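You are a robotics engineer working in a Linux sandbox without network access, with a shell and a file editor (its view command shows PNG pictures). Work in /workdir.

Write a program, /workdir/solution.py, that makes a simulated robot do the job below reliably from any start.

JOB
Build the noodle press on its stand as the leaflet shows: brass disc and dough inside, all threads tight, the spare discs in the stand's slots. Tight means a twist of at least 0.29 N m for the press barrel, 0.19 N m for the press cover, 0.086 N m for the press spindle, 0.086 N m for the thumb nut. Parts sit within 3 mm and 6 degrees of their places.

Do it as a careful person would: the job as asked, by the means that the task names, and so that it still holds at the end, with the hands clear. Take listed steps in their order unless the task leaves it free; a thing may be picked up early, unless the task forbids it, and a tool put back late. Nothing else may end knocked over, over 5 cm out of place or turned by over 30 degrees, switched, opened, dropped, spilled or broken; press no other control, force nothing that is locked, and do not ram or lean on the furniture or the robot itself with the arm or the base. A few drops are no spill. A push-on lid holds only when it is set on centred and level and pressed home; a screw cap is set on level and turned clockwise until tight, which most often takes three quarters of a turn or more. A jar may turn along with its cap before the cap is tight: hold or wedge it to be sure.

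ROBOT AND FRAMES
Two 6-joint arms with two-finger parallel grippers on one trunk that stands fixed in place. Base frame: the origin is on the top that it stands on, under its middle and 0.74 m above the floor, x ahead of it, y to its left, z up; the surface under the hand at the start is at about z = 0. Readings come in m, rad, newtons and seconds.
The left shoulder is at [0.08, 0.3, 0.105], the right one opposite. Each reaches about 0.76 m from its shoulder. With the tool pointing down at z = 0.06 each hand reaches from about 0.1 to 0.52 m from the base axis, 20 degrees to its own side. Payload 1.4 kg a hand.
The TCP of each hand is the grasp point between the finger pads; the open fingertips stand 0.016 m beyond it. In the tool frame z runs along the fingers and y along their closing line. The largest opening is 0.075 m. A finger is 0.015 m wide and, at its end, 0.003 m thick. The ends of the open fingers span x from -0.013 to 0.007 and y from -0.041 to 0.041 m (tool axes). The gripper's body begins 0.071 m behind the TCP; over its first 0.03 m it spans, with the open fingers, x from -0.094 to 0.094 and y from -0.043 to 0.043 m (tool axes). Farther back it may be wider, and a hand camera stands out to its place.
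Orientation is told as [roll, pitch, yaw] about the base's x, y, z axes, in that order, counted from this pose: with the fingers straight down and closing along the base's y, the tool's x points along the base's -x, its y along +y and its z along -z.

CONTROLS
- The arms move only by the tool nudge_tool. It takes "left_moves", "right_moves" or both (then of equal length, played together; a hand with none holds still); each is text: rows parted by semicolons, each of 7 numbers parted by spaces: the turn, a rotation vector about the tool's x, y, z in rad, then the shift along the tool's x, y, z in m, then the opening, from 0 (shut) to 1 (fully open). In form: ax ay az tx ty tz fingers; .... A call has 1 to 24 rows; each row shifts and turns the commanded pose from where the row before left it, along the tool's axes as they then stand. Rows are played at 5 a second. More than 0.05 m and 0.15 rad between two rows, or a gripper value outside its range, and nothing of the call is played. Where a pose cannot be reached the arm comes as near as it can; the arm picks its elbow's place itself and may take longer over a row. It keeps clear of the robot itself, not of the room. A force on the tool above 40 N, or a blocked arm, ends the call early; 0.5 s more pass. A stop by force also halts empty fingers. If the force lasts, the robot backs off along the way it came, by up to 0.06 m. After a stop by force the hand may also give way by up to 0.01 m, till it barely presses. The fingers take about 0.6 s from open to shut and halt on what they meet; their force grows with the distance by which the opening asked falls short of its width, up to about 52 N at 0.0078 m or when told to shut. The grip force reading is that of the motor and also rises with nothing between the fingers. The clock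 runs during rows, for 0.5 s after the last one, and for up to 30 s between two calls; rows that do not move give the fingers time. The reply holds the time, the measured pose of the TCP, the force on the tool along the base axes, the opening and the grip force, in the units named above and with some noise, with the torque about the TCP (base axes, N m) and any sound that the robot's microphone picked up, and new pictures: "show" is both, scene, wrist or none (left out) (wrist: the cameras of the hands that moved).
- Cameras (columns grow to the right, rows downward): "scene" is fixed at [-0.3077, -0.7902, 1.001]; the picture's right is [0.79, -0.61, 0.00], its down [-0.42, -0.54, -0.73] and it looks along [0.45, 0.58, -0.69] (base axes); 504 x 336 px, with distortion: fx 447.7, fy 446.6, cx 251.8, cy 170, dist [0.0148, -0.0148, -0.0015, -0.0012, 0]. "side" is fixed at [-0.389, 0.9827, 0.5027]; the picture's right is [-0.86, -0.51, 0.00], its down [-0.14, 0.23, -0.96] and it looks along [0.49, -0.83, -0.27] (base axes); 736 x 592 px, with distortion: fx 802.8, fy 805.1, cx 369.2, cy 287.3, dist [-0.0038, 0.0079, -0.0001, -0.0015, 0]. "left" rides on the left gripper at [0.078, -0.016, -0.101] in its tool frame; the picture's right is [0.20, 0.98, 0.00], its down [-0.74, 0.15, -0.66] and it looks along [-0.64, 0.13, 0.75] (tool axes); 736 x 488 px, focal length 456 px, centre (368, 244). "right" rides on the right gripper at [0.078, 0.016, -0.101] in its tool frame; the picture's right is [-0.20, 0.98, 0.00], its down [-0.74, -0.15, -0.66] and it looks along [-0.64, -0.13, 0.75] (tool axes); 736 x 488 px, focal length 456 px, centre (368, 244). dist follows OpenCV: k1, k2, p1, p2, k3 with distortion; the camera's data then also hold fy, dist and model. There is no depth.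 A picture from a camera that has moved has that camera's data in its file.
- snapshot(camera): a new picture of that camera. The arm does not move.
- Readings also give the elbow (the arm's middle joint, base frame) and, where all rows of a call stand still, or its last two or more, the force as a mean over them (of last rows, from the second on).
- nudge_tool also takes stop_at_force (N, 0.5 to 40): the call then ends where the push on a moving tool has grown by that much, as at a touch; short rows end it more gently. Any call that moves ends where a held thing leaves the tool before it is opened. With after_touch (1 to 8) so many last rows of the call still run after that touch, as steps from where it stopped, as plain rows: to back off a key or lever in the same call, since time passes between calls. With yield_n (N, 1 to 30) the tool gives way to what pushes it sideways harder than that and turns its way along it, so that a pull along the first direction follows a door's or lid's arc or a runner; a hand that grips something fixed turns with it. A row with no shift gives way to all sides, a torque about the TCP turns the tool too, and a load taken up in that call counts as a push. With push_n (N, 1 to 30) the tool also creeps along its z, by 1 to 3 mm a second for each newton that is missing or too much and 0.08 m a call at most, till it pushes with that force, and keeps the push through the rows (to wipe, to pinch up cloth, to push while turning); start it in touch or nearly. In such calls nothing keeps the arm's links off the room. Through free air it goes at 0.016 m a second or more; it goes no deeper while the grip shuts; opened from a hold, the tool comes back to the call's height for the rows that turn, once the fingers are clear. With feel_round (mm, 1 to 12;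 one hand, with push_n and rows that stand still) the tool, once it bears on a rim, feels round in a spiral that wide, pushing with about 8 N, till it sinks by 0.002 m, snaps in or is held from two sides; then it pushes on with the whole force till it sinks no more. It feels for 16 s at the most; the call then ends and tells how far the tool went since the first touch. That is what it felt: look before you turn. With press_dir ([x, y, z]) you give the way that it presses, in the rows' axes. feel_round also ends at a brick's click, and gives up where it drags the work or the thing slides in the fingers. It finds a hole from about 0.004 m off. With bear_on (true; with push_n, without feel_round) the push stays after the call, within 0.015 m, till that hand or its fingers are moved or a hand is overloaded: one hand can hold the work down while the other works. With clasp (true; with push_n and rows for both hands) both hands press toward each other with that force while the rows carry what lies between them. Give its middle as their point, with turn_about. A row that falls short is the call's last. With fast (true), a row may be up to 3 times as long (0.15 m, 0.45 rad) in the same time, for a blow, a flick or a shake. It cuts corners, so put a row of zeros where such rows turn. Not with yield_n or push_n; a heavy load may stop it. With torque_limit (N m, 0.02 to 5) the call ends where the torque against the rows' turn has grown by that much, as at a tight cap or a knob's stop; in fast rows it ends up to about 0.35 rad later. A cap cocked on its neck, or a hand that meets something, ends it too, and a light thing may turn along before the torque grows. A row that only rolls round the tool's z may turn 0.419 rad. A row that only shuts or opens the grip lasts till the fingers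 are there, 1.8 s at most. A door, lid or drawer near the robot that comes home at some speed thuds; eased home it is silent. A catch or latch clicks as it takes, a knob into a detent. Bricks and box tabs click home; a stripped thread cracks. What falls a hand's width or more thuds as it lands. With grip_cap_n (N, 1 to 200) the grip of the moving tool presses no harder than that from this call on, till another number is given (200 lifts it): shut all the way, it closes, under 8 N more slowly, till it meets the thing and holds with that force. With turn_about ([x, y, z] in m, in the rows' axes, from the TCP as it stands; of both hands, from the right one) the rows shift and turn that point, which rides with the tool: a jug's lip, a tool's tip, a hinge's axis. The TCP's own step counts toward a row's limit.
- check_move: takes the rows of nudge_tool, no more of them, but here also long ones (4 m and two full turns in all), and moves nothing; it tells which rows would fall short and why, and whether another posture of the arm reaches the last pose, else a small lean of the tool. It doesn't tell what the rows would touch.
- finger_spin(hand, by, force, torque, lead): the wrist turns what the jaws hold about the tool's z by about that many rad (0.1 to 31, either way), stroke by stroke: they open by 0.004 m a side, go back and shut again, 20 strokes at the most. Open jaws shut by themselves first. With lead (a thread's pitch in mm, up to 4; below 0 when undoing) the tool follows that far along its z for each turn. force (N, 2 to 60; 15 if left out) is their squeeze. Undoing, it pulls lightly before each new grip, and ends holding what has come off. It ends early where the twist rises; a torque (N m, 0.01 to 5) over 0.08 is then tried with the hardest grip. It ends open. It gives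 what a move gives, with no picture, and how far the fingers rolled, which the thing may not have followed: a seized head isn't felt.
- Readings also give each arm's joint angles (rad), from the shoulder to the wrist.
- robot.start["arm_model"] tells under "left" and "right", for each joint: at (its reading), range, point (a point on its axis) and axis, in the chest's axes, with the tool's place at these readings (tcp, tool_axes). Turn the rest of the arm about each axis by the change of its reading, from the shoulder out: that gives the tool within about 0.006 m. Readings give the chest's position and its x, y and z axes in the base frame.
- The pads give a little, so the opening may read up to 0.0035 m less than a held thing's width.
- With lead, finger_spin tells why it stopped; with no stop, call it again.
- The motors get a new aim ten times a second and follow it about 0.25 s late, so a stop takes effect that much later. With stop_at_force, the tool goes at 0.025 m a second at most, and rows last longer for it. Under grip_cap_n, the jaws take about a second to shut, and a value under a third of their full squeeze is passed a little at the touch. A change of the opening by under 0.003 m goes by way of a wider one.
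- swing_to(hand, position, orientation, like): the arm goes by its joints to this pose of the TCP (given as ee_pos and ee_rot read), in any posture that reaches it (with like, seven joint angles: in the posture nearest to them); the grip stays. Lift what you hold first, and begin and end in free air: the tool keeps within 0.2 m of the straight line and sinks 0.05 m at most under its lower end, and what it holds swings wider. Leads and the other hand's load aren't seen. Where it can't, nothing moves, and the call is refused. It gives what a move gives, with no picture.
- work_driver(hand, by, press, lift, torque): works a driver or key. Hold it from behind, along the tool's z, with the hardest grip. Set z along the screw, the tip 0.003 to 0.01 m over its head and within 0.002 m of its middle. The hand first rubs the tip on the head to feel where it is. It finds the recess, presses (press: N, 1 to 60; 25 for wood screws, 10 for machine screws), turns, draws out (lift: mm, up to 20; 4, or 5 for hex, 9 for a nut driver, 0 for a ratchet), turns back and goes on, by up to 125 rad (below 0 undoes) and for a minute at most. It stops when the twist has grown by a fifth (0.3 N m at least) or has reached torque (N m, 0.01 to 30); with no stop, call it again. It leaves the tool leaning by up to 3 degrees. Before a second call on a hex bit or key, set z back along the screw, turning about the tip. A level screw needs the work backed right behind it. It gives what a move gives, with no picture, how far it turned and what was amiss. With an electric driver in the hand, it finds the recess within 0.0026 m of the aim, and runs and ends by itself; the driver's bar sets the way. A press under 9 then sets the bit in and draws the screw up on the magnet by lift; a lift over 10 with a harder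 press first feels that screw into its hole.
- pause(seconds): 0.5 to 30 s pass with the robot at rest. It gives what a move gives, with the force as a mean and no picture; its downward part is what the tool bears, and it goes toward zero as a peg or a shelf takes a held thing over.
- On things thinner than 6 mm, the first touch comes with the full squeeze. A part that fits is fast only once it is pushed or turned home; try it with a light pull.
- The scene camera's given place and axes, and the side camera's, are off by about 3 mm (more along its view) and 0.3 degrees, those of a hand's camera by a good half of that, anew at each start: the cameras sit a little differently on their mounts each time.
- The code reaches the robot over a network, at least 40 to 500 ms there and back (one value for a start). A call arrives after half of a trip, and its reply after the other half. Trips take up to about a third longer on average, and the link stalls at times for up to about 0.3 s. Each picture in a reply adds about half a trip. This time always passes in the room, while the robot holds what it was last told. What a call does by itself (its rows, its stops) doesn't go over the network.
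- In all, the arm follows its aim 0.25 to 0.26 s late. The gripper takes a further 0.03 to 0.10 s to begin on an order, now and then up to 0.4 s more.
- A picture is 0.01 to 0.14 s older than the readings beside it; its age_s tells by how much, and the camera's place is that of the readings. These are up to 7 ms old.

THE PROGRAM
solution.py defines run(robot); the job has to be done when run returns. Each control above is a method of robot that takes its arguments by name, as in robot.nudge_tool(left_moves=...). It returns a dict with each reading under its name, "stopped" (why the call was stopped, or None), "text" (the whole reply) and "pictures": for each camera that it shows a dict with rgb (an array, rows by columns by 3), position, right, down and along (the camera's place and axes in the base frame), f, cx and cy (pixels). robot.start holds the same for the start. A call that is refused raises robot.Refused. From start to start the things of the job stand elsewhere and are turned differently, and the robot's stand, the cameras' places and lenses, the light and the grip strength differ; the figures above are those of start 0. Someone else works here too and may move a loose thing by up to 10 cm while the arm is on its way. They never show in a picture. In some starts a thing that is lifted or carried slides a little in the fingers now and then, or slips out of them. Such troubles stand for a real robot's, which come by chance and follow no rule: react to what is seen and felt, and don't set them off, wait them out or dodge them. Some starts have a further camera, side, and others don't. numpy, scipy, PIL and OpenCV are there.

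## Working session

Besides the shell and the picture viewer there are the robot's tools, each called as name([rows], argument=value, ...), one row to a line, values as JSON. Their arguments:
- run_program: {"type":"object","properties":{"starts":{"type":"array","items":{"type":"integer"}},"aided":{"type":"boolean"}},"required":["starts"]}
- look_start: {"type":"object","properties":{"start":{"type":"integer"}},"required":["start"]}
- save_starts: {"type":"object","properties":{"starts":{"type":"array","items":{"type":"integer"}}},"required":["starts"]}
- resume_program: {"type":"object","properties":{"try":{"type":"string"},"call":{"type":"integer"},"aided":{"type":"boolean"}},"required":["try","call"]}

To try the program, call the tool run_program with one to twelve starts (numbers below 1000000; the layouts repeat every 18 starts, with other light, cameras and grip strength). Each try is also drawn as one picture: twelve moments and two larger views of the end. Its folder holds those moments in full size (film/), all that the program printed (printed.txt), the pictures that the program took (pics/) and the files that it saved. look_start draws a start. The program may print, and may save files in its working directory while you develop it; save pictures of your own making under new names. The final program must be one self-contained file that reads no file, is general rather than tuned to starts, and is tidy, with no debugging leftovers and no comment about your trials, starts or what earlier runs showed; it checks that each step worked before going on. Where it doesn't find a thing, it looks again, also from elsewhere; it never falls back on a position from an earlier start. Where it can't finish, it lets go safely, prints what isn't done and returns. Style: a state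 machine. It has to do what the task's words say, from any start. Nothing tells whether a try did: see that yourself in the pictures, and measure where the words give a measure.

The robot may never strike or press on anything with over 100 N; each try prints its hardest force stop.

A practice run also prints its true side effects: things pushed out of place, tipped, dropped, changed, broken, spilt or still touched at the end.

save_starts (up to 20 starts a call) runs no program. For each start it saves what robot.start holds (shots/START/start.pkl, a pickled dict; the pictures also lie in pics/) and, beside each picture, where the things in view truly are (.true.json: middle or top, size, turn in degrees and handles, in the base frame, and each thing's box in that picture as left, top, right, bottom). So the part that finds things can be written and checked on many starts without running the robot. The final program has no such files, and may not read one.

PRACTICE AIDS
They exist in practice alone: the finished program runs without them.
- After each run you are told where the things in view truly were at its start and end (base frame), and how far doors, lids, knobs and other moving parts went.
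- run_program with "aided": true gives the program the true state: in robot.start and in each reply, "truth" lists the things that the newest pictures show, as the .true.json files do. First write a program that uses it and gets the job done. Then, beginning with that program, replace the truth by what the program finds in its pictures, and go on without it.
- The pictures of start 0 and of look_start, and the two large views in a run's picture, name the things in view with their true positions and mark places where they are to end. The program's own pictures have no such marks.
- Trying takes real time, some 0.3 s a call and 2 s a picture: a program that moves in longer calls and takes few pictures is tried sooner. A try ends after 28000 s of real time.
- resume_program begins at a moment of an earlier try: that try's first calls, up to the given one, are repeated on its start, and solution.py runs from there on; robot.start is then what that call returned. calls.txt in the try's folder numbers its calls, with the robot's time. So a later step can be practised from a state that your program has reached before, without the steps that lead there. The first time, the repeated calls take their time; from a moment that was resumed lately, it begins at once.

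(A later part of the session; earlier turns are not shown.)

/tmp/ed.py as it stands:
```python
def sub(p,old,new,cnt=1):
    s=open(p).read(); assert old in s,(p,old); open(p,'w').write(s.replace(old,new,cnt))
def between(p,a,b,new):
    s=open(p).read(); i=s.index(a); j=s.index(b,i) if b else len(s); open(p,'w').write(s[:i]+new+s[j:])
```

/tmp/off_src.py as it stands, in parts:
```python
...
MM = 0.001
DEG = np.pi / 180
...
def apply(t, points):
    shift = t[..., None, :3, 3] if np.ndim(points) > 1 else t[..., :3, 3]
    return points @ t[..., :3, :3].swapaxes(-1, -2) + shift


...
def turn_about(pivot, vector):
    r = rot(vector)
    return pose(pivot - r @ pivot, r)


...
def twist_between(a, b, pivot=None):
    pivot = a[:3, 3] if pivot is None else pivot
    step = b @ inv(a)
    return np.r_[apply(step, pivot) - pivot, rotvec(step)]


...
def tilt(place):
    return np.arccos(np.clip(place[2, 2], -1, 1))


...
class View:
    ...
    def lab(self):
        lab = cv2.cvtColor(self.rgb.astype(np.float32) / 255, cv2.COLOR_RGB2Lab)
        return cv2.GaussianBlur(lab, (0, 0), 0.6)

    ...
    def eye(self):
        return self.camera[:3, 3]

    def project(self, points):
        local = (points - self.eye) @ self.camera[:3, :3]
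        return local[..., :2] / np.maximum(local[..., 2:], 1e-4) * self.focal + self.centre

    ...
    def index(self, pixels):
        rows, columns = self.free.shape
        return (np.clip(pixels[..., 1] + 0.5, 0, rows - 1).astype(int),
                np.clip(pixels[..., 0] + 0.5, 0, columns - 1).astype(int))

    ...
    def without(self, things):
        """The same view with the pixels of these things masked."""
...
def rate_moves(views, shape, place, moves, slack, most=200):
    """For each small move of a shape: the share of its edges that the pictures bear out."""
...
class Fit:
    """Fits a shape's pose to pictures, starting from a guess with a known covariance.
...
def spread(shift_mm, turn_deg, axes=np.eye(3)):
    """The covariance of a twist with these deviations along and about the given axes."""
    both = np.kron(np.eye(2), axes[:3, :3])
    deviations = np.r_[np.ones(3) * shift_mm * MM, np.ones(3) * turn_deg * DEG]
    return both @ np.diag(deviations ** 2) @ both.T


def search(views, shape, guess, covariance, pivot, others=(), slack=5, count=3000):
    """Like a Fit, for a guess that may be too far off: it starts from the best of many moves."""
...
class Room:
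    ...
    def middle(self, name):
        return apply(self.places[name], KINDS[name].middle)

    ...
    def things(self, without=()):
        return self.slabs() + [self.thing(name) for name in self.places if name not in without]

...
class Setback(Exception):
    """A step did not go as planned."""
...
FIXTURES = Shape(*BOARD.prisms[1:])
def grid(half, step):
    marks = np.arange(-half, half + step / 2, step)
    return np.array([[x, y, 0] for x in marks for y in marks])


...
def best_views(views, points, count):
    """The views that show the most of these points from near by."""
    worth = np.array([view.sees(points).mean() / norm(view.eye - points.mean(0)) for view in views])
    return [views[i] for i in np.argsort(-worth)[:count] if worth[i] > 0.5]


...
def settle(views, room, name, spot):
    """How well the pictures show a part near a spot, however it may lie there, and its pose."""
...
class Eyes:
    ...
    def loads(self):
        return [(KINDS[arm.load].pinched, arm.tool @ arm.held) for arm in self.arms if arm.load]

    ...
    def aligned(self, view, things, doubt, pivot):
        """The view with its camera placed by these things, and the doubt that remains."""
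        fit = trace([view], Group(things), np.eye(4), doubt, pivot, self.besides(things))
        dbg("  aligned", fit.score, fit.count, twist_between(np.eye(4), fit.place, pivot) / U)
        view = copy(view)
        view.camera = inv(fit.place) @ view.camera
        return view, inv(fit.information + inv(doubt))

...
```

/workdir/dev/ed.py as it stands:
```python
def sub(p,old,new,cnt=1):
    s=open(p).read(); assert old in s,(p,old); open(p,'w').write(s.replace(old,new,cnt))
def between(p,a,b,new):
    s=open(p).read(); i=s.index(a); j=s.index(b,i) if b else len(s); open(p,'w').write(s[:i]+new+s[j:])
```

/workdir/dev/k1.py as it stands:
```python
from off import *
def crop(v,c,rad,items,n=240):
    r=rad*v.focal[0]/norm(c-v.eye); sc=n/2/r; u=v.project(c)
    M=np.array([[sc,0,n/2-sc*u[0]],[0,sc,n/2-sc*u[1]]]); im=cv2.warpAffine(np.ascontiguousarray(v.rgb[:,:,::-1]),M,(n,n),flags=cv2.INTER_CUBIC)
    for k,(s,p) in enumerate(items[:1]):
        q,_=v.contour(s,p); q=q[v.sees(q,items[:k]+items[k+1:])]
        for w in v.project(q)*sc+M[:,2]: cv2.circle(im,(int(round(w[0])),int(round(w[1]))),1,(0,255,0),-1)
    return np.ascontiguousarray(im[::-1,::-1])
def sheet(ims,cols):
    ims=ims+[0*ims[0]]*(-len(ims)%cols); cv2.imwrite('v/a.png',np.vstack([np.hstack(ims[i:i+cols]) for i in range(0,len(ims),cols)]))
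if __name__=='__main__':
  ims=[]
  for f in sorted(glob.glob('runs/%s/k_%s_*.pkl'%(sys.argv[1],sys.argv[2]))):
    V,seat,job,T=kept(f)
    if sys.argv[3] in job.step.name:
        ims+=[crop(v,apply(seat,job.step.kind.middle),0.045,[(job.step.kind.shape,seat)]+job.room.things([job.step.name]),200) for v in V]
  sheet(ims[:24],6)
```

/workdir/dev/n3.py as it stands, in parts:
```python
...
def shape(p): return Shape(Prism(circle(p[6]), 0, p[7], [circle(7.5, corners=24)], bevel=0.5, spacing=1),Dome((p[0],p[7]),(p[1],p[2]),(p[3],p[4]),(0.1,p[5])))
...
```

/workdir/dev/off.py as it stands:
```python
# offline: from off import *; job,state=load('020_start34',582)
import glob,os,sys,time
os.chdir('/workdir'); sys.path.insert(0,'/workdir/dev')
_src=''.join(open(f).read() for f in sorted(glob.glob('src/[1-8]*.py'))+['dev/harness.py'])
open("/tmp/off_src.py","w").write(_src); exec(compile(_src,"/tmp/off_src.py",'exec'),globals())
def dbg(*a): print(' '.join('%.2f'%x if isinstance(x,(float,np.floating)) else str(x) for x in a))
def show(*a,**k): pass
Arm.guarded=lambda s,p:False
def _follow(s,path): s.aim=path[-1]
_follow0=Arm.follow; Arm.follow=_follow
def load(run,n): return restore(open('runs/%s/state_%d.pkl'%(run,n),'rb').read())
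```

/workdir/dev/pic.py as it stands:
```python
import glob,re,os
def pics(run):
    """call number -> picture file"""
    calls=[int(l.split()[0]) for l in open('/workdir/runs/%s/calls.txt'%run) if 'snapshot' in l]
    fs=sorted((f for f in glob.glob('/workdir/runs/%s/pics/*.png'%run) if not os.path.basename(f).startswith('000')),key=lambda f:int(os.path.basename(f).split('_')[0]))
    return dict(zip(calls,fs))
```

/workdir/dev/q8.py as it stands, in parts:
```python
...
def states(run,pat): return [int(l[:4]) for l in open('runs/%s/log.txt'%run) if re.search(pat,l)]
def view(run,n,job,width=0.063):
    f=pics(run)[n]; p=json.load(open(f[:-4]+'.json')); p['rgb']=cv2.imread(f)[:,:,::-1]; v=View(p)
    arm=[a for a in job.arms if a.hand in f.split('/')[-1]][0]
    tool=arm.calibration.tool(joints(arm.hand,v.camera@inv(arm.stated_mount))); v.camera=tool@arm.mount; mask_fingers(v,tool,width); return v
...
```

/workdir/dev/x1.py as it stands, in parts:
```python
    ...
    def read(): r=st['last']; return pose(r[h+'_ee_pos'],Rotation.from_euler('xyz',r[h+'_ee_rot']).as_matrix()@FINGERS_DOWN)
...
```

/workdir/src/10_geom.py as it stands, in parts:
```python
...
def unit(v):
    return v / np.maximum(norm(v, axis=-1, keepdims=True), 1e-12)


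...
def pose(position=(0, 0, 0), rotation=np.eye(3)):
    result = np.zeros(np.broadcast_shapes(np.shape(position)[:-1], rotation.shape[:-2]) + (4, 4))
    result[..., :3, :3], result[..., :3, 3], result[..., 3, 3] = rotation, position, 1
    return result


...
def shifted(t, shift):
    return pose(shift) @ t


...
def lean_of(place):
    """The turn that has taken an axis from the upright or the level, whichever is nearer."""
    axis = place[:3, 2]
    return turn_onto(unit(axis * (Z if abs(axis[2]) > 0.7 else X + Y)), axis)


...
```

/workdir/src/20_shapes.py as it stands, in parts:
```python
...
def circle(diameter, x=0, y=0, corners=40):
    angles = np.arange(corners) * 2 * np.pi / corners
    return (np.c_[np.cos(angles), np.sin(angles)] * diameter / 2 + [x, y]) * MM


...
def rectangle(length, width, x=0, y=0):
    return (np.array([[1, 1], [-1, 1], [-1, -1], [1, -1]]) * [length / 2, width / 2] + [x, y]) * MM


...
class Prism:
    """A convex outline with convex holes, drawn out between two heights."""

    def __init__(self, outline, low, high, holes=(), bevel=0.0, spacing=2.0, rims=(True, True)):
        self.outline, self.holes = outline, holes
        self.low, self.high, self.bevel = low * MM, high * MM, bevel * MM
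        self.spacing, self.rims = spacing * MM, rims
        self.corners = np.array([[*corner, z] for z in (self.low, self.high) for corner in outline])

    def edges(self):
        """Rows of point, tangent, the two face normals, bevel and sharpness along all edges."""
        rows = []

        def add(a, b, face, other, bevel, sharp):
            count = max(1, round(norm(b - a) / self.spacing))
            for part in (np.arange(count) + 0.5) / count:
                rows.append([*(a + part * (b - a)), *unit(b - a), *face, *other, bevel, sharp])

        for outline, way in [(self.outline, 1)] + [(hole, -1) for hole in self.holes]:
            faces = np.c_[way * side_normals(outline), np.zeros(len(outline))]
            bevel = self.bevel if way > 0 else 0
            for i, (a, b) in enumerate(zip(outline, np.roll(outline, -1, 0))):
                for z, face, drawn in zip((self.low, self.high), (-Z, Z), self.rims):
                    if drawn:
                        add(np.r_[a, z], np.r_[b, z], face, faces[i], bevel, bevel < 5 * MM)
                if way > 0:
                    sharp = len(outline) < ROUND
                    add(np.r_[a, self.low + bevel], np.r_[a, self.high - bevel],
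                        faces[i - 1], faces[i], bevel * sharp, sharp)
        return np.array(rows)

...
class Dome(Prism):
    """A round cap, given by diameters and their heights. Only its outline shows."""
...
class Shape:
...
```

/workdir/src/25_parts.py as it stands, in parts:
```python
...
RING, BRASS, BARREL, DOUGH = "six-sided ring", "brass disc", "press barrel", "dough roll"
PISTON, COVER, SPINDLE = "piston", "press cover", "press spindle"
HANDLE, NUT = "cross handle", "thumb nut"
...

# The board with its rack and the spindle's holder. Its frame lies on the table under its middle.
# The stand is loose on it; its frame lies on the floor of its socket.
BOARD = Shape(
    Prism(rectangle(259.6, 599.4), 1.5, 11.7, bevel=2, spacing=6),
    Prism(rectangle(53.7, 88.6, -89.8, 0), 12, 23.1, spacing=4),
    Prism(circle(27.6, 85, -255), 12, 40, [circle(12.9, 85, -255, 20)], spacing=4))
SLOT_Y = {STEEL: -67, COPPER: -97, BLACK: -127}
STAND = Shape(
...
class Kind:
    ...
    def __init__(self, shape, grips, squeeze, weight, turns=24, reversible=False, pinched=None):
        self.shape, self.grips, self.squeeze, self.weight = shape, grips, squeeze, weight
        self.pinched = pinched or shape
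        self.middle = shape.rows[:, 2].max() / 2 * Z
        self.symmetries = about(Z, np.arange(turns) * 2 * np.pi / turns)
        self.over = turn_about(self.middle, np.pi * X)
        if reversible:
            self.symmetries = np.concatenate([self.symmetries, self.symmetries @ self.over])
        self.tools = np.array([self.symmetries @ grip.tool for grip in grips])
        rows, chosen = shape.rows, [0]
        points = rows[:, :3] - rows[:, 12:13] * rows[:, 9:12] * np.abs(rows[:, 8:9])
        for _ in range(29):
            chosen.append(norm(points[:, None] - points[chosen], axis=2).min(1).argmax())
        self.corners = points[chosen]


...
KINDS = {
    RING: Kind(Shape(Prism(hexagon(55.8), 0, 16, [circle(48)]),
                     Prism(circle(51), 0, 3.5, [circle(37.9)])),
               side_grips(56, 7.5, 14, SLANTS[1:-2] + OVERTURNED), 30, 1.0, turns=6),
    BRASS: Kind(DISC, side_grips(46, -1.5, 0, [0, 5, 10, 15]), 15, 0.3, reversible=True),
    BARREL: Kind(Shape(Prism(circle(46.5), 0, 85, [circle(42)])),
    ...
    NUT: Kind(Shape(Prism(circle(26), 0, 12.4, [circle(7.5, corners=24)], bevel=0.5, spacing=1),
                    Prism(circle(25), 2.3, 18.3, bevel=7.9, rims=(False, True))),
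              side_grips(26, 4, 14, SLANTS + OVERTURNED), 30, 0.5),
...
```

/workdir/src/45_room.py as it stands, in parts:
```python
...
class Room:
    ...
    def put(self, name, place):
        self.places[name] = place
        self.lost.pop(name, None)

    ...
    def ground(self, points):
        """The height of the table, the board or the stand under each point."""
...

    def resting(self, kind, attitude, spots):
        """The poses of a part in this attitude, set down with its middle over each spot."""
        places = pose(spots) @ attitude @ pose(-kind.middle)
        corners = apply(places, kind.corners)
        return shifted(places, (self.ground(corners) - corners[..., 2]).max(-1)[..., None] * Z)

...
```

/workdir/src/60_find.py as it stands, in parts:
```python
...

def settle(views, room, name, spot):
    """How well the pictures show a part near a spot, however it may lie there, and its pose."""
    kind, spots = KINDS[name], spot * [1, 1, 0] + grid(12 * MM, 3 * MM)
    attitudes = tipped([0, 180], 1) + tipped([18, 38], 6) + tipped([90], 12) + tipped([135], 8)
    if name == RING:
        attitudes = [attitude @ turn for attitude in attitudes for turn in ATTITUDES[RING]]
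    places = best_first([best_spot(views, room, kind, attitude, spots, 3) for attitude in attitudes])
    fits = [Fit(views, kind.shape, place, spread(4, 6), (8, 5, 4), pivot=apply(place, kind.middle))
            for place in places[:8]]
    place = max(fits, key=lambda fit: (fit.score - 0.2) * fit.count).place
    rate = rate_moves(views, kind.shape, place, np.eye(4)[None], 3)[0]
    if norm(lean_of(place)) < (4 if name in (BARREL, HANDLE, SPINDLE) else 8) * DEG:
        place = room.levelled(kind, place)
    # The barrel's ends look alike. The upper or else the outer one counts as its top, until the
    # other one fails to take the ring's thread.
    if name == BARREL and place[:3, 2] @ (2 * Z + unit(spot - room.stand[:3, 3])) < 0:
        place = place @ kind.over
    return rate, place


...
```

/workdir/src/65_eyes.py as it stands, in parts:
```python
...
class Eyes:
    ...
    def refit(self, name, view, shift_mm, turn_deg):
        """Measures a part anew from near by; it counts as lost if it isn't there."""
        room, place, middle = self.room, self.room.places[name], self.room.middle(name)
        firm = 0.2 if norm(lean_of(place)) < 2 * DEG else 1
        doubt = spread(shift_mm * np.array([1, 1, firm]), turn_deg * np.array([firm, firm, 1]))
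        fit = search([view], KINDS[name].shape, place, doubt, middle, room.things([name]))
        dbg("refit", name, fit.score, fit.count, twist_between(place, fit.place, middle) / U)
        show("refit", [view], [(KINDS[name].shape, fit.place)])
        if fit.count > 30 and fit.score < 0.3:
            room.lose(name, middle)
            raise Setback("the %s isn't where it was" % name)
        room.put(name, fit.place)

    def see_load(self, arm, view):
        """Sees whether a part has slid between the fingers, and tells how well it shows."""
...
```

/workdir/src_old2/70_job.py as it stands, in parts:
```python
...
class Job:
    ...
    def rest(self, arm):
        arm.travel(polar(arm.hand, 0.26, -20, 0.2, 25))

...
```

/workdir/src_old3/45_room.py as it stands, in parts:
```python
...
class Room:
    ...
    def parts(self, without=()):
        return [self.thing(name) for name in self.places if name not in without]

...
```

View /workdir/v/a.png

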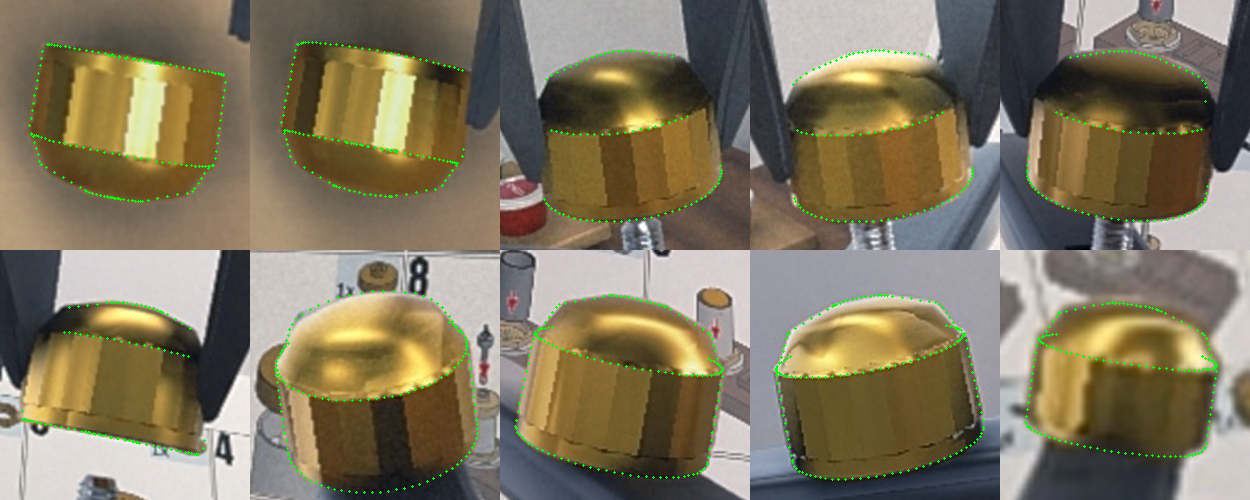

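```bash
cd /workdir/dev; export OMP_NUM_THREADS=1 OPENBLAS_NUM_THREADS=1; python3 - <<'E'
from ed import *
p='../src/25_parts.py'
sub(p,"Prism(circle(25), 2.3, 18.3, bevel=7.9, rims=(False, True))),","Dome((24.9, 12.4), (21.3, 16.2), (8.4, 18.6), (0.1, 18.9))),")
sub(p,'''    Prism(circle(27.6, 85, -255), 12, 40, [circle(12.9, 85, -255, 20)], spacing=4))
''','''    Prism(circle(27.6, 85, -255), 12, 40, [circle(12.9, 85, -255, 20)], spacing=4),
    Prism(circle(24, 10, 165, 20), 12, 20, spacing=4),
    *(Prism(rectangle(8, 36, x, -255), 12, 20, spacing=6) for x in (-67, -23)))
''')
sub(p,"# The board with its rack and the spindle's holder. Its frame lies on the table under its middle.","# The board with its rack and its rests for parts. Its frame lies on the table under its middle.")
p='../src/20_shapes.py'
sub(p,", spacing=2.0, rims=(True, True)):",", spacing=2.0):")
sub(p,"self.spacing, self.rims = spacing * MM, rims","self.spacing = spacing * MM")
sub(p,'''                for z, face, drawn in zip((self.low, self.high), (-Z, Z), self.rims):
                    if drawn:
                        add(''','''                for z, face in ((self.low, -Z), (self.high, Z)):
                    add(''')
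E
grep -n "rims" ../src/*.py
cat > n4.py <<'E'
from q8 import *
run='033_start97'; job,_=load(run,906); P=pics(run); B=job.room.board
V=[view(run,n,job,0) for n in P if 815<n<=940]
for pr in BOARD.prisms[2:]:
    c=apply(B,pr.corners.mean(0)); W=best_views(V,c+grid(0.02,0.02),6)
    W=[job.eyes.aligned(v,[(Shape(*BOARD.prisms[:3]),B)],spread(2,.3),c)[0] for v in W]
    f=search(W,Shape(pr),B,spread([3,3,1],0.01),c); print(f.score,twist_between(B,f.place,c)/U)
for n in range(2):
  for sz in ((8,36),(6,36),(6,34),(6,32),(7,34),(8,34)):
    sh=Shape(Prism(rectangle(*sz,(-67,-23)[n],-255),12,20)); c=apply(B,sh.prisms[0].corners.mean(0)); print(sz,'%.2f'%np.mean([search([v],sh,B,spread(3,.01),c).score for v in W]),end=' ')
E
python3 n4.py
cat > n5.py <<'E'
from q8 import *
import re
runs=sorted(glob.glob('runs/02[345]_*')+glob.glob('runs/033_*'))[int(sys.argv[1])::2]
for run in runs:
    run=run[5:]; n0=states(run,'== pick')[0]; job,_=load(run,n0); room=job.room; P=pics(run)
    T=pickle.loads(zlib.decompress(open('runs/%s/state_%d.pkl'%(run,n0),'rb').read()))[-1]
    V=[view(run,n,job,0) for n in P if 12<n<=n0 and ('left' in P[n] or 'right' in P[n])]; o=[]
    for name in (NUT,RING,COVER,PISTON):
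        K=KINDS[name]; known=[(FIXTURES,room.board)]+room.things([name])[1:]
        if name not in room.places: continue
        W=best_views([v.without(known) for v in V],apply(room.places[name],K.corners),5)
        rate,pl=settle(W,room,name,room.middle(name))
        a=search(W,K.shape,pl,spread(2,3),apply(pl,K.middle),slack=3); b=search(W,K.shape,pl@K.over,spread(3,3),apply(pl,K.middle),slack=3)
        o.append('%s %3d/%3d r%.2f %.2f>%.2f'%(name[-4:],tilt(pl)/DEG,T[name]['tilt'],rate,a.score,b.score))
    print(run,' | '.join(o),flush=True)
E
(python3 n5.py 0 > /tmp/a0 2>&1 & python3 n5.py 1 > /tmp/a1 2>&1; wait); cat /tmp/a0 /tmp/a1
```

```text
0.6089796732013707 [ 0.13 -0.01 -0.13 -0.   -0.    0.  ]
0.48809731310054705 [ 0.04  0.46 -0.36 -0.    0.    0.  ]
0.42364910140730766 [-2.89  0.23 -0.07 -0.   -0.    0.  ]
0.5241691061573683 [ 3.07  0.08 -0.26  0.    0.   -0.  ]
(8, 36) 0.56 (6, 36) 0.48 (6, 34) 0.48 (6, 32) 0.46 (7, 34) 0.56 (8, 34) 0.54 (8, 36) 0.55 (6, 36) 0.44 (6, 34) 0.43 (6, 32) 0.42 (7, 34) 0.56 (8, 34) 0.52 023_start18  nut   0/  0 r0.45 0.50>0.42 | ring   0/  0 r0.45 0.39>0.33 | over  19/ 19 r0.45 0.45>0.51 | ston   0/  0 r0.49 0.34>0.35
023_start21  nut  52/  0 r0.38 0.29>0.30 | ring  11/ 13 r0.44 0.43>0.33 | over   0/  0 r0.43 0.41>0.50 | ston   0/  0 r0.47 0.44>0.50
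023_start31  nut   0/  0 r0.45 0.39>0.37 | ring   0/  0 r0.43 0.45>0.33 | over   0/  0 r0.39 0.39>0.45 | ston   0/  0 r0.47 0.39>0.46
023_start35  nut  34/ 35 r0.40 0.44>0.38 | ring   0/  0 r0.40 0.42>0.31 | over   0/  0 r0.42 0.40>0.46 | ston   0/  0 r0.40 0.38>0.29
024_start38  nut   0/  0 r0.50 0.45>0.40 | ring  12/ 12 r0.45 0.51>0.38 | over   0/  0 r0.43 0.30>0.34 | ston   0/  0 r0.46 0.46>0.54
024_start42  nut   0/  0 r0.43 0.38>0.31 | ring   0/  0 r0.43 0.56>0.40 | over   0/  0 r0.43 0.47>0.51 | ston  39/ 41 r0.48 0.35>0.37
024_start45  nut 180/180 r0.52 0.54>0.54 | ring   0/  0 r0.43 0.39>0.30 | over   0/  0 r0.45 0.38>0.47 | ston   0/  0 r0.45 0.42>0.43
024_start51  nut   0/  0 r0.44 0.44>0.34 | ring   0/  0 r0.44 0.44>0.32 | over   0/  0 r0.35 0.27>0.33 | ston   0/  0 r0.50 0.41>0.49
025_start59  nut   0/  0 r0.49 0.40>0.36 | ring 179/  0 r0.42 0.38>0.49 | over   0/  0 r0.36 0.38>0.33 | ston   0/  0 r0.50 0.41>0.42
025_start62  nut 180/  0 r0.41 0.39>0.37 | ring  17/ 18 r0.45 0.51>0.35 | over   0/  0 r0.42 0.46>0.53 | ston   0/  0 r0.51 0.56>0.61
025_start68  nut   0/  0 r0.44 0.39>0.34 | ring   0/  0 r0.42 0.41>0.30 | over   0/  0 r0.42 0.42>0.50 | ston   0/  0 r0.40 0.36>0.43
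025_start78  nut   0/  0 r0.45 0.41>0.36 | ring   0/  0 r0.41 0.36>0.28 | over   0/  0 r0.41 0.33>0.36 | ston  40/ 41 r0.47 0.35>0.38
033_start102  nut   0/  0 r0.50 0.51>0.43 | ring 179/  0 r0.42 0.34>0.39 | over  12/ 13 r0.38 0.40>0.41 | ston   0/  0 r0.47 0.47>0.57
033_start92  nut   0/  0 r0.48 0.39>0.35 | ring 168/ 12 r0.41 0.34>0.40 | over   0/  0 r0.46 0.36>0.42 | ston   0/  0 r0.47 0.30>0.35
033_start96  nut   0/  0 r0.45 0.41>0.36 | ring   0/  0 r0.43 0.37>0.31 | over   0/  0 r0.40 0.38>0.41 | ston  40/ 41 r0.46 0.42>0.48
033_start98  nut 180/  0 r0.40 0.38>0.41 | ring  17/ 18 r0.45 0.39>0.31 | over   0/  0 r0.41 0.42>0.46 | ston   0/  0 r0.52 0.41>0.44
023_start19  nut   0/  0 r0.54 0.53>0.50 | ring   0/  0 r0.42 0.43>0.31 | over   0/  0 r0.45 0.36>0.43 | ston   0/  0 r0.46 0.49>0.45
023_start28  nut 180/  0 r0.42 0.36>0.40 | ring   0/  0 r0.42 0.56>0.41 | over   0/  0 r0.42 0.36>0.46 | ston   0/  0 r0.45 0.37>0.46
023_start34  nut 180/  0 r0.37 0.34>0.35 | ring   0/  0 r0.40 0.48>0.34 | over   0/  0 r0.39 0.27>0.35 | ston   0/  0 r0.47 0.37>0.44
023_start47  nut   0/  0 r0.49 0.36>0.33 | ring 180/  0 r0.41 0.29>0.31 | over   0/  0 r0.47 0.33>0.36 | ston   0/  0 r0.44 0.43>0.50
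024_start41  nut   0/  0 r0.51 0.37>0.36 | ring   0/  0 r0.47 0.65>0.47 | over   0/  0 r0.37 0.36>0.34 | ston   0/  0 r0.43 0.44>0.44
024_start44  nut 179/  0 r0.43 0.36>0.38 | ring  18/ 18 r0.44 0.39>0.30 | over   0/  0 r0.43 0.45>0.51 | ston   0/  0 r0.56 0.62>0.67
024_start48  nut   0/  0 r0.47 0.54>0.44 | ring   0/  0 r0.45 0.47>0.36 | over  11/ 13 r0.39 0.40>0.40 | ston   0/  0 r0.50 0.48>0.52
024_start53  nut  33/ 35 r0.45 0.55>0.47 | ring   0/  0 r0.40 0.41>0.31 | over   0/  0 r0.44 0.46>0.52 | ston   0/  0 r0.48 0.35>0.41
025_start60  nut   0/  0 r0.41 0.41>0.36 | ring   0/  0 r0.44 0.53>0.40 | over   0/  0 r0.41 0.40>0.44 | ston  41/ 41 r0.47 0.30>0.33
025_start66  nut   0/  0 r0.47 0.43>0.38 | ring   0/  0 r0.48 0.50>0.37 | over  12/ 13 r0.42 0.41>0.40 | ston   0/  0 r0.49 0.47>0.51
025_start77  nut   0/  0 r0.51 0.43>0.39 | ring   0/  0 r0.46 0.64>0.46 | over   0/  0 r0.38 0.39>0.42 | ston   0/  0 r0.46 0.48>0.50
025_start86  nut   0/  0 r0.52 0.37>0.34 | ring   0/  0 r0.46 0.48>0.35 | over   0/  0 r0.45 0.51>0.63 | ston   0/  0 r0.52 0.46>0.53
033_start105  nut   0/  0 r0.47 0.45>0.37 | ring   0/  0 r0.42 0.43>0.32 | over   0/  0 r0.40 0.30>0.34 | ston   0/  0 r0.50 0.43>0.49
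033_start95  nut   0/  0 r0.53 0.42>0.40 | ring   0/  0 r0.46 0.54>0.41 | over   0/  0 r0.40 0.35>0.38 | ston   0/  0 r0.45 0.46>0.50
033_start97  nut   0/  0 r0.39 0.33>0.30 | ring  19/ 21 r0.39 0.31>0.28 | over  12/ 14 r0.36 0.33>0.33 | ston   0/  0 r0.40 0.35>0.38
033_start99  nut 179/180 r0.54 0.63>0.62 | ring   0/  0 r0.45 0.44>0.34 | over   0/  0 r0.49 0.47>0.55 | ston   0/  0 r0.43 0.29>0.31
```

```bash
cd /workdir/dev; export OMP_NUM_THREADS=1 OPENBLAS_NUM_THREADS=1; cat > n6.py <<'E'
# cache of survey cases: name, views, true-ish pose
from q8 import *
runs=sorted(glob.glob('runs/02[345]_*')+glob.glob('runs/033_*'))[int(sys.argv[1])::2]
def ev(W,K,pl):
    F=[search([v],K.shape,pl,spread(2.5,2),apply(pl,K.middle),slack=3,count=600) for v in W]
    return np.array([[f.score,f.count] for f in F])
R=[]
for run in runs:
    run=run[5:]; n0=states(run,'== pick')[0]; job,_=load(run,n0); room=job.room; P=pics(run)
    T=pickle.loads(zlib.decompress(open('runs/%s/state_%d.pkl'%(run,n0),'rb').read()))[-1]
    V=[view(run,n,job,0) for n in P if 12<n<=n0 and ('left' in P[n] or 'right' in P[n])]; o=[]
    for name in (NUT,RING,COVER,PISTON):
        K=KINDS[name]; known=[(FIXTURES,room.board)]+room.things([name])[1:]
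        if name not in room.places: continue
        pl=room.places[name]
        if (tilt(pl)/DEG>90)!=(T[name]['tilt']>90): pl=pl@K.over
        W=best_views([v.without(known) for v in V],apply(pl,K.corners),5)
        R.append((run,name,T[name]['tilt'],ev(W,K,pl),ev(W,K,pl@K.over)))
pickle.dump(R,open('/tmp/R%s.pkl'%sys.argv[1],'wb'))
E
(python3 n6.py 0 & python3 n6.py 1; wait); cat > n7.py <<'E'
import pickle,numpy as np
R=pickle.load(open('/tmp/R0.pkl','rb'))+pickle.load(open('/tmp/R1.pkl','rb'))
for s0 in(.2,.3,.4):
  for name in sorted(set(r[1] for r in R)):
    e=lambda a:((a[:,0]-s0)*a[:,1]).sum()
    d=sorted((int(100*(e(r[3])-e(r[4]))/r[3][:,1].sum()),r[2]) for r in R if r[1]==name)
    print(s0,name[-5:],' '.join('%d%s'%(a,'*' if t>90 else '') for a,t in d))
E
python3 n7.py
```

```text
0.2 iston 3 3 5 7 7 7 8 9 9 9 10 10 12 12 13 13 14 15 15 16 16 16 16 16 16 16 17 17 18 19 19 21
0.2 cover 10 11 11 12 13 13 13 13 14 14 14 14 14 15 15 15 15 16 16 16 16 16 16 16 16 17 17 17 18 18 18 20
0.2  ring 6 6 7 7 7 8 8 8 8 9 9 9 9 9 9 9 9 9 10 10 10 10 10 10 11 11 11 11 11 11 12 12
0.2 b nut -7 -7 -5 -4 -4 -3 -3 -3 -2 -2 -1 -1 -1 -1 -1 -1 -1 0 0 0 1 1 1 2 2 3 3 3 7 8* 10 10*
0.3 iston 0 0 2 3 4 4 5 5 6 6 6 6 8 9 9 10 11 12 12 12 12 13 13 13 13 13 13 14 14 15 16 17
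0.3 cover 4 6 6 6 7 7 7 7 8 8 8 9 9 9 9 9 9 9 10 10 10 10 10 11 11 11 11 12 12 12 12 15
0.3  ring 10 10 11 11 11 11 12 12 12 12 12 13 13 13 13 13 13 14 14 14 14 14 14 14 14 15 15 15 15 15 16 16
0.3 b nut -4 -4 -2 -1 -1 0 0 0 0 0 0 0 1 1 1 1 1 2 3 3 3 3 3 3 4 5 5 5 6* 8 8* 11
0.4 iston -4 -3 -1 0 0 1 1 2 2 2 3 3 4 6 6 6 8 8 8 9 9 9 9 10 10 10 10 10 11 11 12 14
0.4 cover -1 0 0 1 1 1 1 2 2 2 2 2 2 3 3 3 3 4 4 4 4 4 5 5 5 5 5 6 7 7 7 10
0.4  ring 14 14 15 15 15 15 16 16 16 16 16 17 17 17 17 17 17 18 18 18 18 18 18 18 18 18 19 19 19 19 20 20
0.4 b nut -1 0 0 0 1 2 2 2 3 3 3 3 4 4 4 4 4* 5 5 5 5 5 5 6 6 6 6 6* 7 7 9 12
```

```bash
cd /workdir/dev; export OMP_NUM_THREADS=1 OPENBLAS_NUM_THREADS=1; python3 - <<'E'
from ed import *
p='../src/25_parts.py'
sub(p,"for x in (-67, -23)","for x in (-70, -20)")
sub(p,"self.over = turn_about(self.middle, np.pi * X)","self.over = turn_about(shape.prisms[0].corners.mean(0), np.pi * X)")
E
cat > n8.py <<'E'
from q8 import *
runs=sorted(glob.glob('runs/02[0-5]_*')+glob.glob('runs/033_*'))[int(sys.argv[1])::2]
R=[]
for run in runs:
    run=run[5:]; P=pics(run); L=open('runs/%s/log.txt'%run).read().split('\n')
    for name in (NUT,RING,COVER,PISTON):
      if name!=NUT and run[:3] not in('033','024'): continue
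      K=KINDS[name]; picks=states(run,'== pick '+name)
      for n in states(run,'refit '+name):
        try:
            n0=max(p for p in picks if p<=n); job,_=load(run,n0); room=job.room; pl=room.places[name]
            T=pickle.loads(zlib.decompress(open('runs/%s/state_%d.pkl'%(run,n0),'rb').read()))[-1]
            v=view(run,n,job,K.grips[0].opening)
        except Exception as e: continue
        c=apply(pl,K.middle); o=room.things([name])
        a=search([v],K.shape,pl,spread(3,1.5),c,o); b=Fit([v],K.shape,a.place@K.over,spread(2,1.5),(8,5,3,2),o,c)
        if a.score>0.3 or b.score>0.3: R.append((run,n,name,T[name]['tilt'],tilt(pl)/DEG,a.score,a.count,b.score,b.count))
pickle.dump(R,open('/tmp/R%s.pkl'%sys.argv[1],'wb'))
E
(python3 n8.py 0 & python3 n8.py 1; wait); cat > n9.py <<'E'
import pickle,numpy as np
R=pickle.load(open('/tmp/R0.pkl','rb'))+pickle.load(open('/tmp/R1.pkl','rb'))
for s0 in(.25,.33):
  for name in sorted(set(r[2] for r in R)):
    d=sorted((int(100*((r[5]-s0)*r[6]-(r[7]-s0)*r[8])/r[6]),r) for r in R if r[2]==name)
    print(s0,name[-5:],' '.join('%d%s'%(a,'(%s:%d %d/%d)'%(r[0][2:3]+r[0][-3:],r[1],r[3],r[4]) if a<2 and s0>.3 else '') for a,r in d))
E
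python3 n9.py
```

```text
Traceback (most recent call last):
Traceback (most recent call last):
  File "/workdir/dev/n8.py", line 5, in <module>
    run=run[5:]; P=pics(run); L=open('runs/%s/log.txt'%run).read().split('\n')
                   ~~~~^^^^^
  File "/workdir/dev/n8.py", line 5, in <module>
    run=run[5:]; P=pics(run); L=open('runs/%s/log.txt'%run).read().split('\n')
                   ~~~~^^^^^
  File "/workdir/dev/pic.py", line 4, in pics
    calls=[int(l.split()[0]) for l in open('/workdir/runs/%s/calls.txt'%run) if 'snapshot' in l]
                                      ~~~~^^^^^^^^^^^^^^^^^^^^^^^^^^^^^^^^^^
  File "/workdir/dev/pic.py", line 4, in pics
    calls=[int(l.split()[0]) for l in open('/workdir/runs/%s/calls.txt'%run) if 'snapshot' in l]
                                      ~~~~^^^^^^^^^^^^^^^^^^^^^^^^^^^^^^^^^^
FileNotFoundError: [Errno 2] No such file or directory: '/workdir/runs/021_start20/calls.txt'
FileNotFoundError: [Errno 2] No such file or directory: '/workdir/runs/021_start21/calls.txt'
Traceback (most recent call last):
  File "/workdir/dev/n9.py", line 5, in <module>
    d=sorted((int(100*((r[5]-s0)*r[6]-(r[7]-s0)*r[8])/r[6]),r) for r in R if r[2]==name)
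  File "/workdir/dev/n9.py", line 5, in <genexpr>
    d=sorted((int(100*((r[5]-s0)*r[6]-(r[7]-s0)*r[8])/r[6]),r) for r in R if r[2]==name)
                        ~^^^
IndexError: tuple index out of range
```

```bash
cd /workdir/dev; export OMP_NUM_THREADS=1 OPENBLAS_NUM_THREADS=1; sed -i "s/02\[0-5\]_/02[02345]_/" n8.py; (python3 n8.py 0 & python3 n8.py 1; wait) 2>&1 | tail -3; python3 n9.py; df -h /workdir | tail -1
```

```text
0.25 iston 0 3 6 7 8 9 10 11 11 12 12 12 14 19
0.25 cover 0 0 1 1 3 3 4 4 5 6 7 7 7 10
0.25  ring 8 8 10 10 10 10 11 11 11 11 11 11 11 12 12 12 12 12 12 12 12 12 12 12 13 13 13 14 14 14 15 15
0.25 b nut -14 -10 -4 -1 0 1 1 1 3 4 4 5 6 6 6 7 8 8 8 8 9 9 11 11 12 13 13 13 14 16 17 18 18
0.33 iston -2(3t96:606 23/40) 1(3t96:608 23/40) 3 5 6 7 8 8 8 9 10 10 12 16
0.33 cover -5(3t97:378 14/12) -3(4t53:398 0/0) -3(3t96:652 0/0) -2(3t98:403 0/0) -1(3105:374 0/0) 0(3t95:410 0/0) 0(3t96:654 0/0) 0(3t97:376 14/12) 0(3t99:374 0/0) 1(4t53:396 0/0) 1(3105:372 0/0) 2 2 5
0.33  ring 11 11 13 13 14 14 14 14 14 14 14 15 15 15 15 15 16 16 16 16 16 16 16 16 16 17 17 18 18 18 19 19
0.33 b nut -14(3t98:810 88/91) -10(3t98:812 88/91) -6(3t98:804 88/91) -3(3t97:803 0/180) -3(3t99:822 180/180) 2 2 2 2 3 4 5 5 6 6 7 8 8 9 9 9 9 11 11 13 13 14 14 14 16 18 19 19
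/dev/vda        252G  6.5G   75G   9% /
```

```bash
cd /workdir/dev; export OMP_NUM_THREADS=1 OPENBLAS_NUM_THREADS=1; cat > n10.py <<'E'
from q8 import *
ims=[];K=KINDS[NUT]
for run in ('033_start99','024_start45','033_start98','033_start97','023_start28','025_start62'):
    n0=states(run,'== pick')[0]; job,_=load(run,n0); room=job.room; P=pics(run); pl=room.places[NUT]
    V=[view(run,n,job,0) for n in P if 12<n<=n0 and ('left' in P[n] or 'right' in P[n])]
    W=best_views(V,apply(pl,K.corners),5); W+=[view(run,n,job,.042) for n in states(run,'refit '+NUT)[:2]]
    c=[crop(v,apply(pl,K.middle),0.022,[],160) for v in W]; ims+=c+[0*c[0]]*(7-len(c))
sheet(ims,7)
E
python3 n10.py
```

```text
(no output)
```

View /workdir/v/a.png

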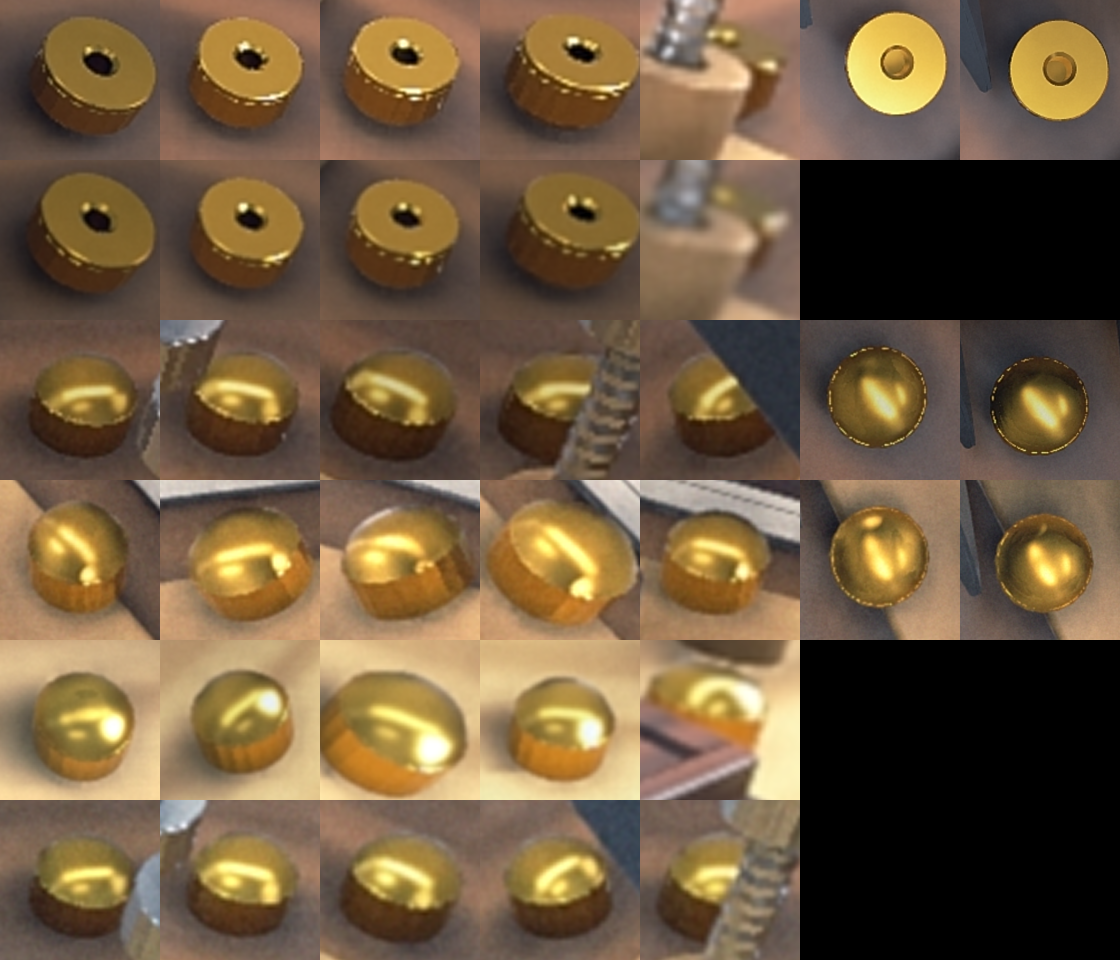

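```bash
cd /workdir/dev; export OMP_NUM_THREADS=1 OPENBLAS_NUM_THREADS=1; python3 - <<'E'
from ed import *
p='../src/60_find.py'
sub(p,'''def settle(''','''def bore_shows(view, place):
    """1 if the nut's bore is as dark as it should be, -1 if not, and 0 if it faces away."""
    rings = apply(place, np.c_[np.r_[circle(3), circle(17)], np.zeros(80)])
    bore, face = np.median(view.lab[view.index(view.project(rings))][:, 0].reshape(2, -1), 1)
    return np.sign(0.8 * face - bore) * (unit(place[:3, 3] - view.eye) @ place[:3, 2] > 0.45)


def other_way_up(views, name, place, others=()):
    """By how much the pictures show a part better if it is turned over."""
    kind, gain, count = KINDS[name], 0, 40
    for view in views if name in (RING, PISTON, COVER, NUT) else []:
        for sign, guess in ((-2, place), (2, place @ kind.over)):
            fit = search([view], kind.shape, guess, spread(2.5, 1.5), apply(guess, kind.middle),
                         others, 3, 600)
            score = fit.score + (0.1 * bore_shows(view, fit.place) if name == NUT else 0)
            gain, count = gain + sign * (score - 0.25) * fit.count, count + fit.count
    return gain / count


def settle(''')
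sub(p,'''    rate = rate_moves(views, kind.shape, place, np.eye(4)[None], 3)[0]
''','''    rate = rate_moves(views, kind.shape, place, np.eye(4)[None], 3)[0]
    if other_way_up(views, name, place) > 0.02 * place[2, 2]:
        place = search(views, kind.shape, place @ kind.over, spread(3, 3), spot, slack=3).place
''')
p='../src/65_eyes.py'
sub(p,'''        room.put(name, fit.place)

    def see_load''','''        if other_way_up([view], name, fit.place, room.things([name])) > 0.035:
            room.put(name, room.lowered(KINDS[name], fit.place @ KINDS[name].over))
            raise Setback("the %s lies the other way up" % name)
        room.put(name, fit.place)

    def see_load''')
p='../src/45_room.py'
between(p,'    def resting(','\n\n# Balls','''    def lowered(self, kind, places):
        """A part's poses moved up or down until it touches the ground."""
        corners = apply(places, kind.corners)
        return shifted(places, (self.ground(corners) - corners[..., 2]).max(-1)[..., None] * Z)

    def resting(self, kind, attitude, spots):
        """The poses of a part in this attitude, set down with its middle over each spot."""
        return self.lowered(kind, pose(spots) @ attitude @ pose(-kind.middle))

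    def levelled(self, kind, place):
        """The pose in which a part that leans a little comes to rest."""
        return self.lowered(kind, turn_about(apply(place, kind.middle), -lean_of(place)) @ place)
''')
E
cat ../src/10_geom.py | sed -n 1,92p | grep -A6 "def lean_of\|def turn_about"
cat > n11.py <<'E'
from q8 import *
runs=sorted(glob.glob('runs/02[2345]_*')+glob.glob('runs/033_*'))[int(sys.argv[1])::2]
R=[]
for run in runs:
    run=run[5:]; P=pics(run)
    n0=states(run,'== pick')[0]; job,_=load(run,n0); room=job.room
    T=pickle.loads(zlib.decompress(open('runs/%s/state_%d.pkl'%(run,n0),'rb').read()))[-1]
    V=[view(run,n,job,0) for n in P if 12<n<=n0 and ('left' in P[n] or 'right' in P[n])]
    for name in (NUT,RING,COVER,PISTON):
        K=KINDS[name]; known=[(FIXTURES,room.board)]+room.things([name])[1:]
        if name not in room.places: continue
        W=best_views([v.without(known) for v in V],apply(room.places[name],K.corners),5)
        rate,pl=settle(W,room,name,room.middle(name))
        R.append(('far',run,0,name,T[name]['tilt'],tilt(pl)/DEG,other_way_up(W,name,pl)))
    name=NUT;K=KINDS[name]; picks=states(run,'== pick '+name)
    for n in states(run,'refit '+name):
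        n0=max(p for p in picks if p<=n); job,_=load(run,n0); room=job.room; pl=room.places[name]
        T=pickle.loads(zlib.decompress(open('runs/%s/state_%d.pkl'%(run,n0),'rb').read()))[-1]
        v=view(run,n,job,K.grips[0].opening); c=apply(pl,K.middle); o=room.things([name])
        a=search([v],K.shape,pl,spread(3,1.5),c,o)
        if a.score>0.3: R.append(('near',run,n,name,T[name]['tilt'],tilt(pl)/DEG,other_way_up([v],name,a.place,o)))
pickle.dump(R,open('/tmp/R%s.pkl'%sys.argv[1],'wb'))
E
(python3 n11.py 0 & python3 n11.py 1; wait) 2>&1 | tail -3; cat > n12.py <<'E'
import pickle,numpy as np
R=pickle.load(open('/tmp/R0.pkl','rb'))+pickle.load(open('/tmp/R1.pkl','rb'))
for k,name in sorted(set((r[0],r[3]) for r in R)):
    d=sorted((int(-100*r[6]),r) for r in R if (r[0],r[3])==(k,name))
    print(k,name[-5:],' '.join('%d%s'%(a,'(%s:%d %d/%d)'%(r[1][2:3]+r[1][-3:],r[2],r[4],r[5]) if a<2 or abs(r[4]-r[5])>9 else '') for a,r in d))
E
python3 n12.py
```

```text
def turn_about(pivot, vector):
    r = rot(vector)
    return pose(pivot - r @ pivot, r)


def twisted(t, twist, pivot):
    return pose(twist[..., :3]) @ turn_about(pivot, twist[..., 3:]) @ t
--
def lean_of(place):
    """The turn that has taken an axis from the upright or the level, whichever is nearer."""
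    axis = place[:3, 2]
    return turn_onto(unit(axis * (Z if abs(axis[2]) > 0.7 else X + Y)), axis)


def heading(v):
far iston 1(5t68:0 0/0) 2 4 4 6 6 7 7 7 7 8 9 9 9 10 11 12 12 12 13 14 15 16 16 16 16 16 17 17 17 17 17 18 18 18 19 19 19 19 23
far cover 8 10 11 12 12 13 13 13 14 14 14 14 15 16 16 16 16 16 17 17 17 17 17 17 17 18 18 18 18 18 18 19 19 19 19 20 20 20 21 21
far  ring 7 7 7 7 7 8 8 8 8 8 8 8 9 9 9 9 9 9 9 9 9 9 9 10 10 10 10 10 10 10 10 10 10 11 11 11 11 11 11 11
far b nut 1(4t48:0 0/0) 2 3 3 6(3t21:0 0/52) 7 8 8 8 8 8 9 9 9 9 9 9 10 10 10 10 11 11 11 11 12 12 12 13 13 13 13 13 13 13 13 14 18 18 20
near b nut -15(3t97:803 0/180) -14(3t98:804 88/91) -13(3t97:801 0/180) -12(3t98:779 0/180) -11(3t98:810 88/91) -8(3t18:872 0/0) -6(3t18:868 0/0) -4(3t98:812 88/91) 1(3t98:777 0/180) 4 5 5 5 6 6 6 7 9 10 10 10 11 11 11 12 13 14 14 15 16 19 21 26
```

```bash
cd /workdir/dev; export OMP_NUM_THREADS=1 OPENBLAS_NUM_THREADS=1; cat > n13.py <<'E'
from q8 import *
ims=[];K=KINDS[NUT];name=NUT
for run,ns in (('023_start18',(868,872)),('033_start98',(777,))):
  for n in ns:
    job,_=load(run,max(p for p in states(run,'== pick '+name) if p<=n)); room=job.room; pl=room.places[name]
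    v=view(run,n,job,K.grips[0].opening); c=apply(pl,K.middle); o=room.things([name]); a=search([v],K.shape,pl,spread(3,1.5),c,o)
    for g in(a.place,a.place@K.over):
        f=search([v],K.shape,g,spread(2.5,1.5),apply(g,K.middle),o,3,600); print(n,'%.2f'%f.score,f.count,bore_shows(v,f.place)); ims.append(crop(v,c,.03,[(K.shape,f.place)],200))
for run in('023_start21','024_start48'):
    P=pics(run); n0=states(run,'== pick')[0]; job,_=load(run,n0); room=job.room
    V=[view(run,n,job,0) for n in P if 12<n<=n0 and ('left' in P[n] or 'right' in P[n])]; known=[(FIXTURES,room.board)]+room.things([name])[1:]
    W=best_views([v.without(known) for v in V],apply(room.places[name],K.corners),5)
    rate,pl=settle(W,room,name,room.middle(name)); print(tilt(room.places[name])/DEG); c=[crop(v,apply(pl,K.middle),.03,[(K.shape,pl)],200) for v in W]; ims+=c+[0*c[0]]*(6-len(c))
sheet(ims,6)
E
python3 n13.py
```

```text
868 0.67 148 -0.0
868 0.57 180 1.0
872 0.57 142 -0.0
872 0.47 188 1.0
777 0.65 162 -1.0
777 0.82 80 -0.0
0.9601626822821071
0.0
```

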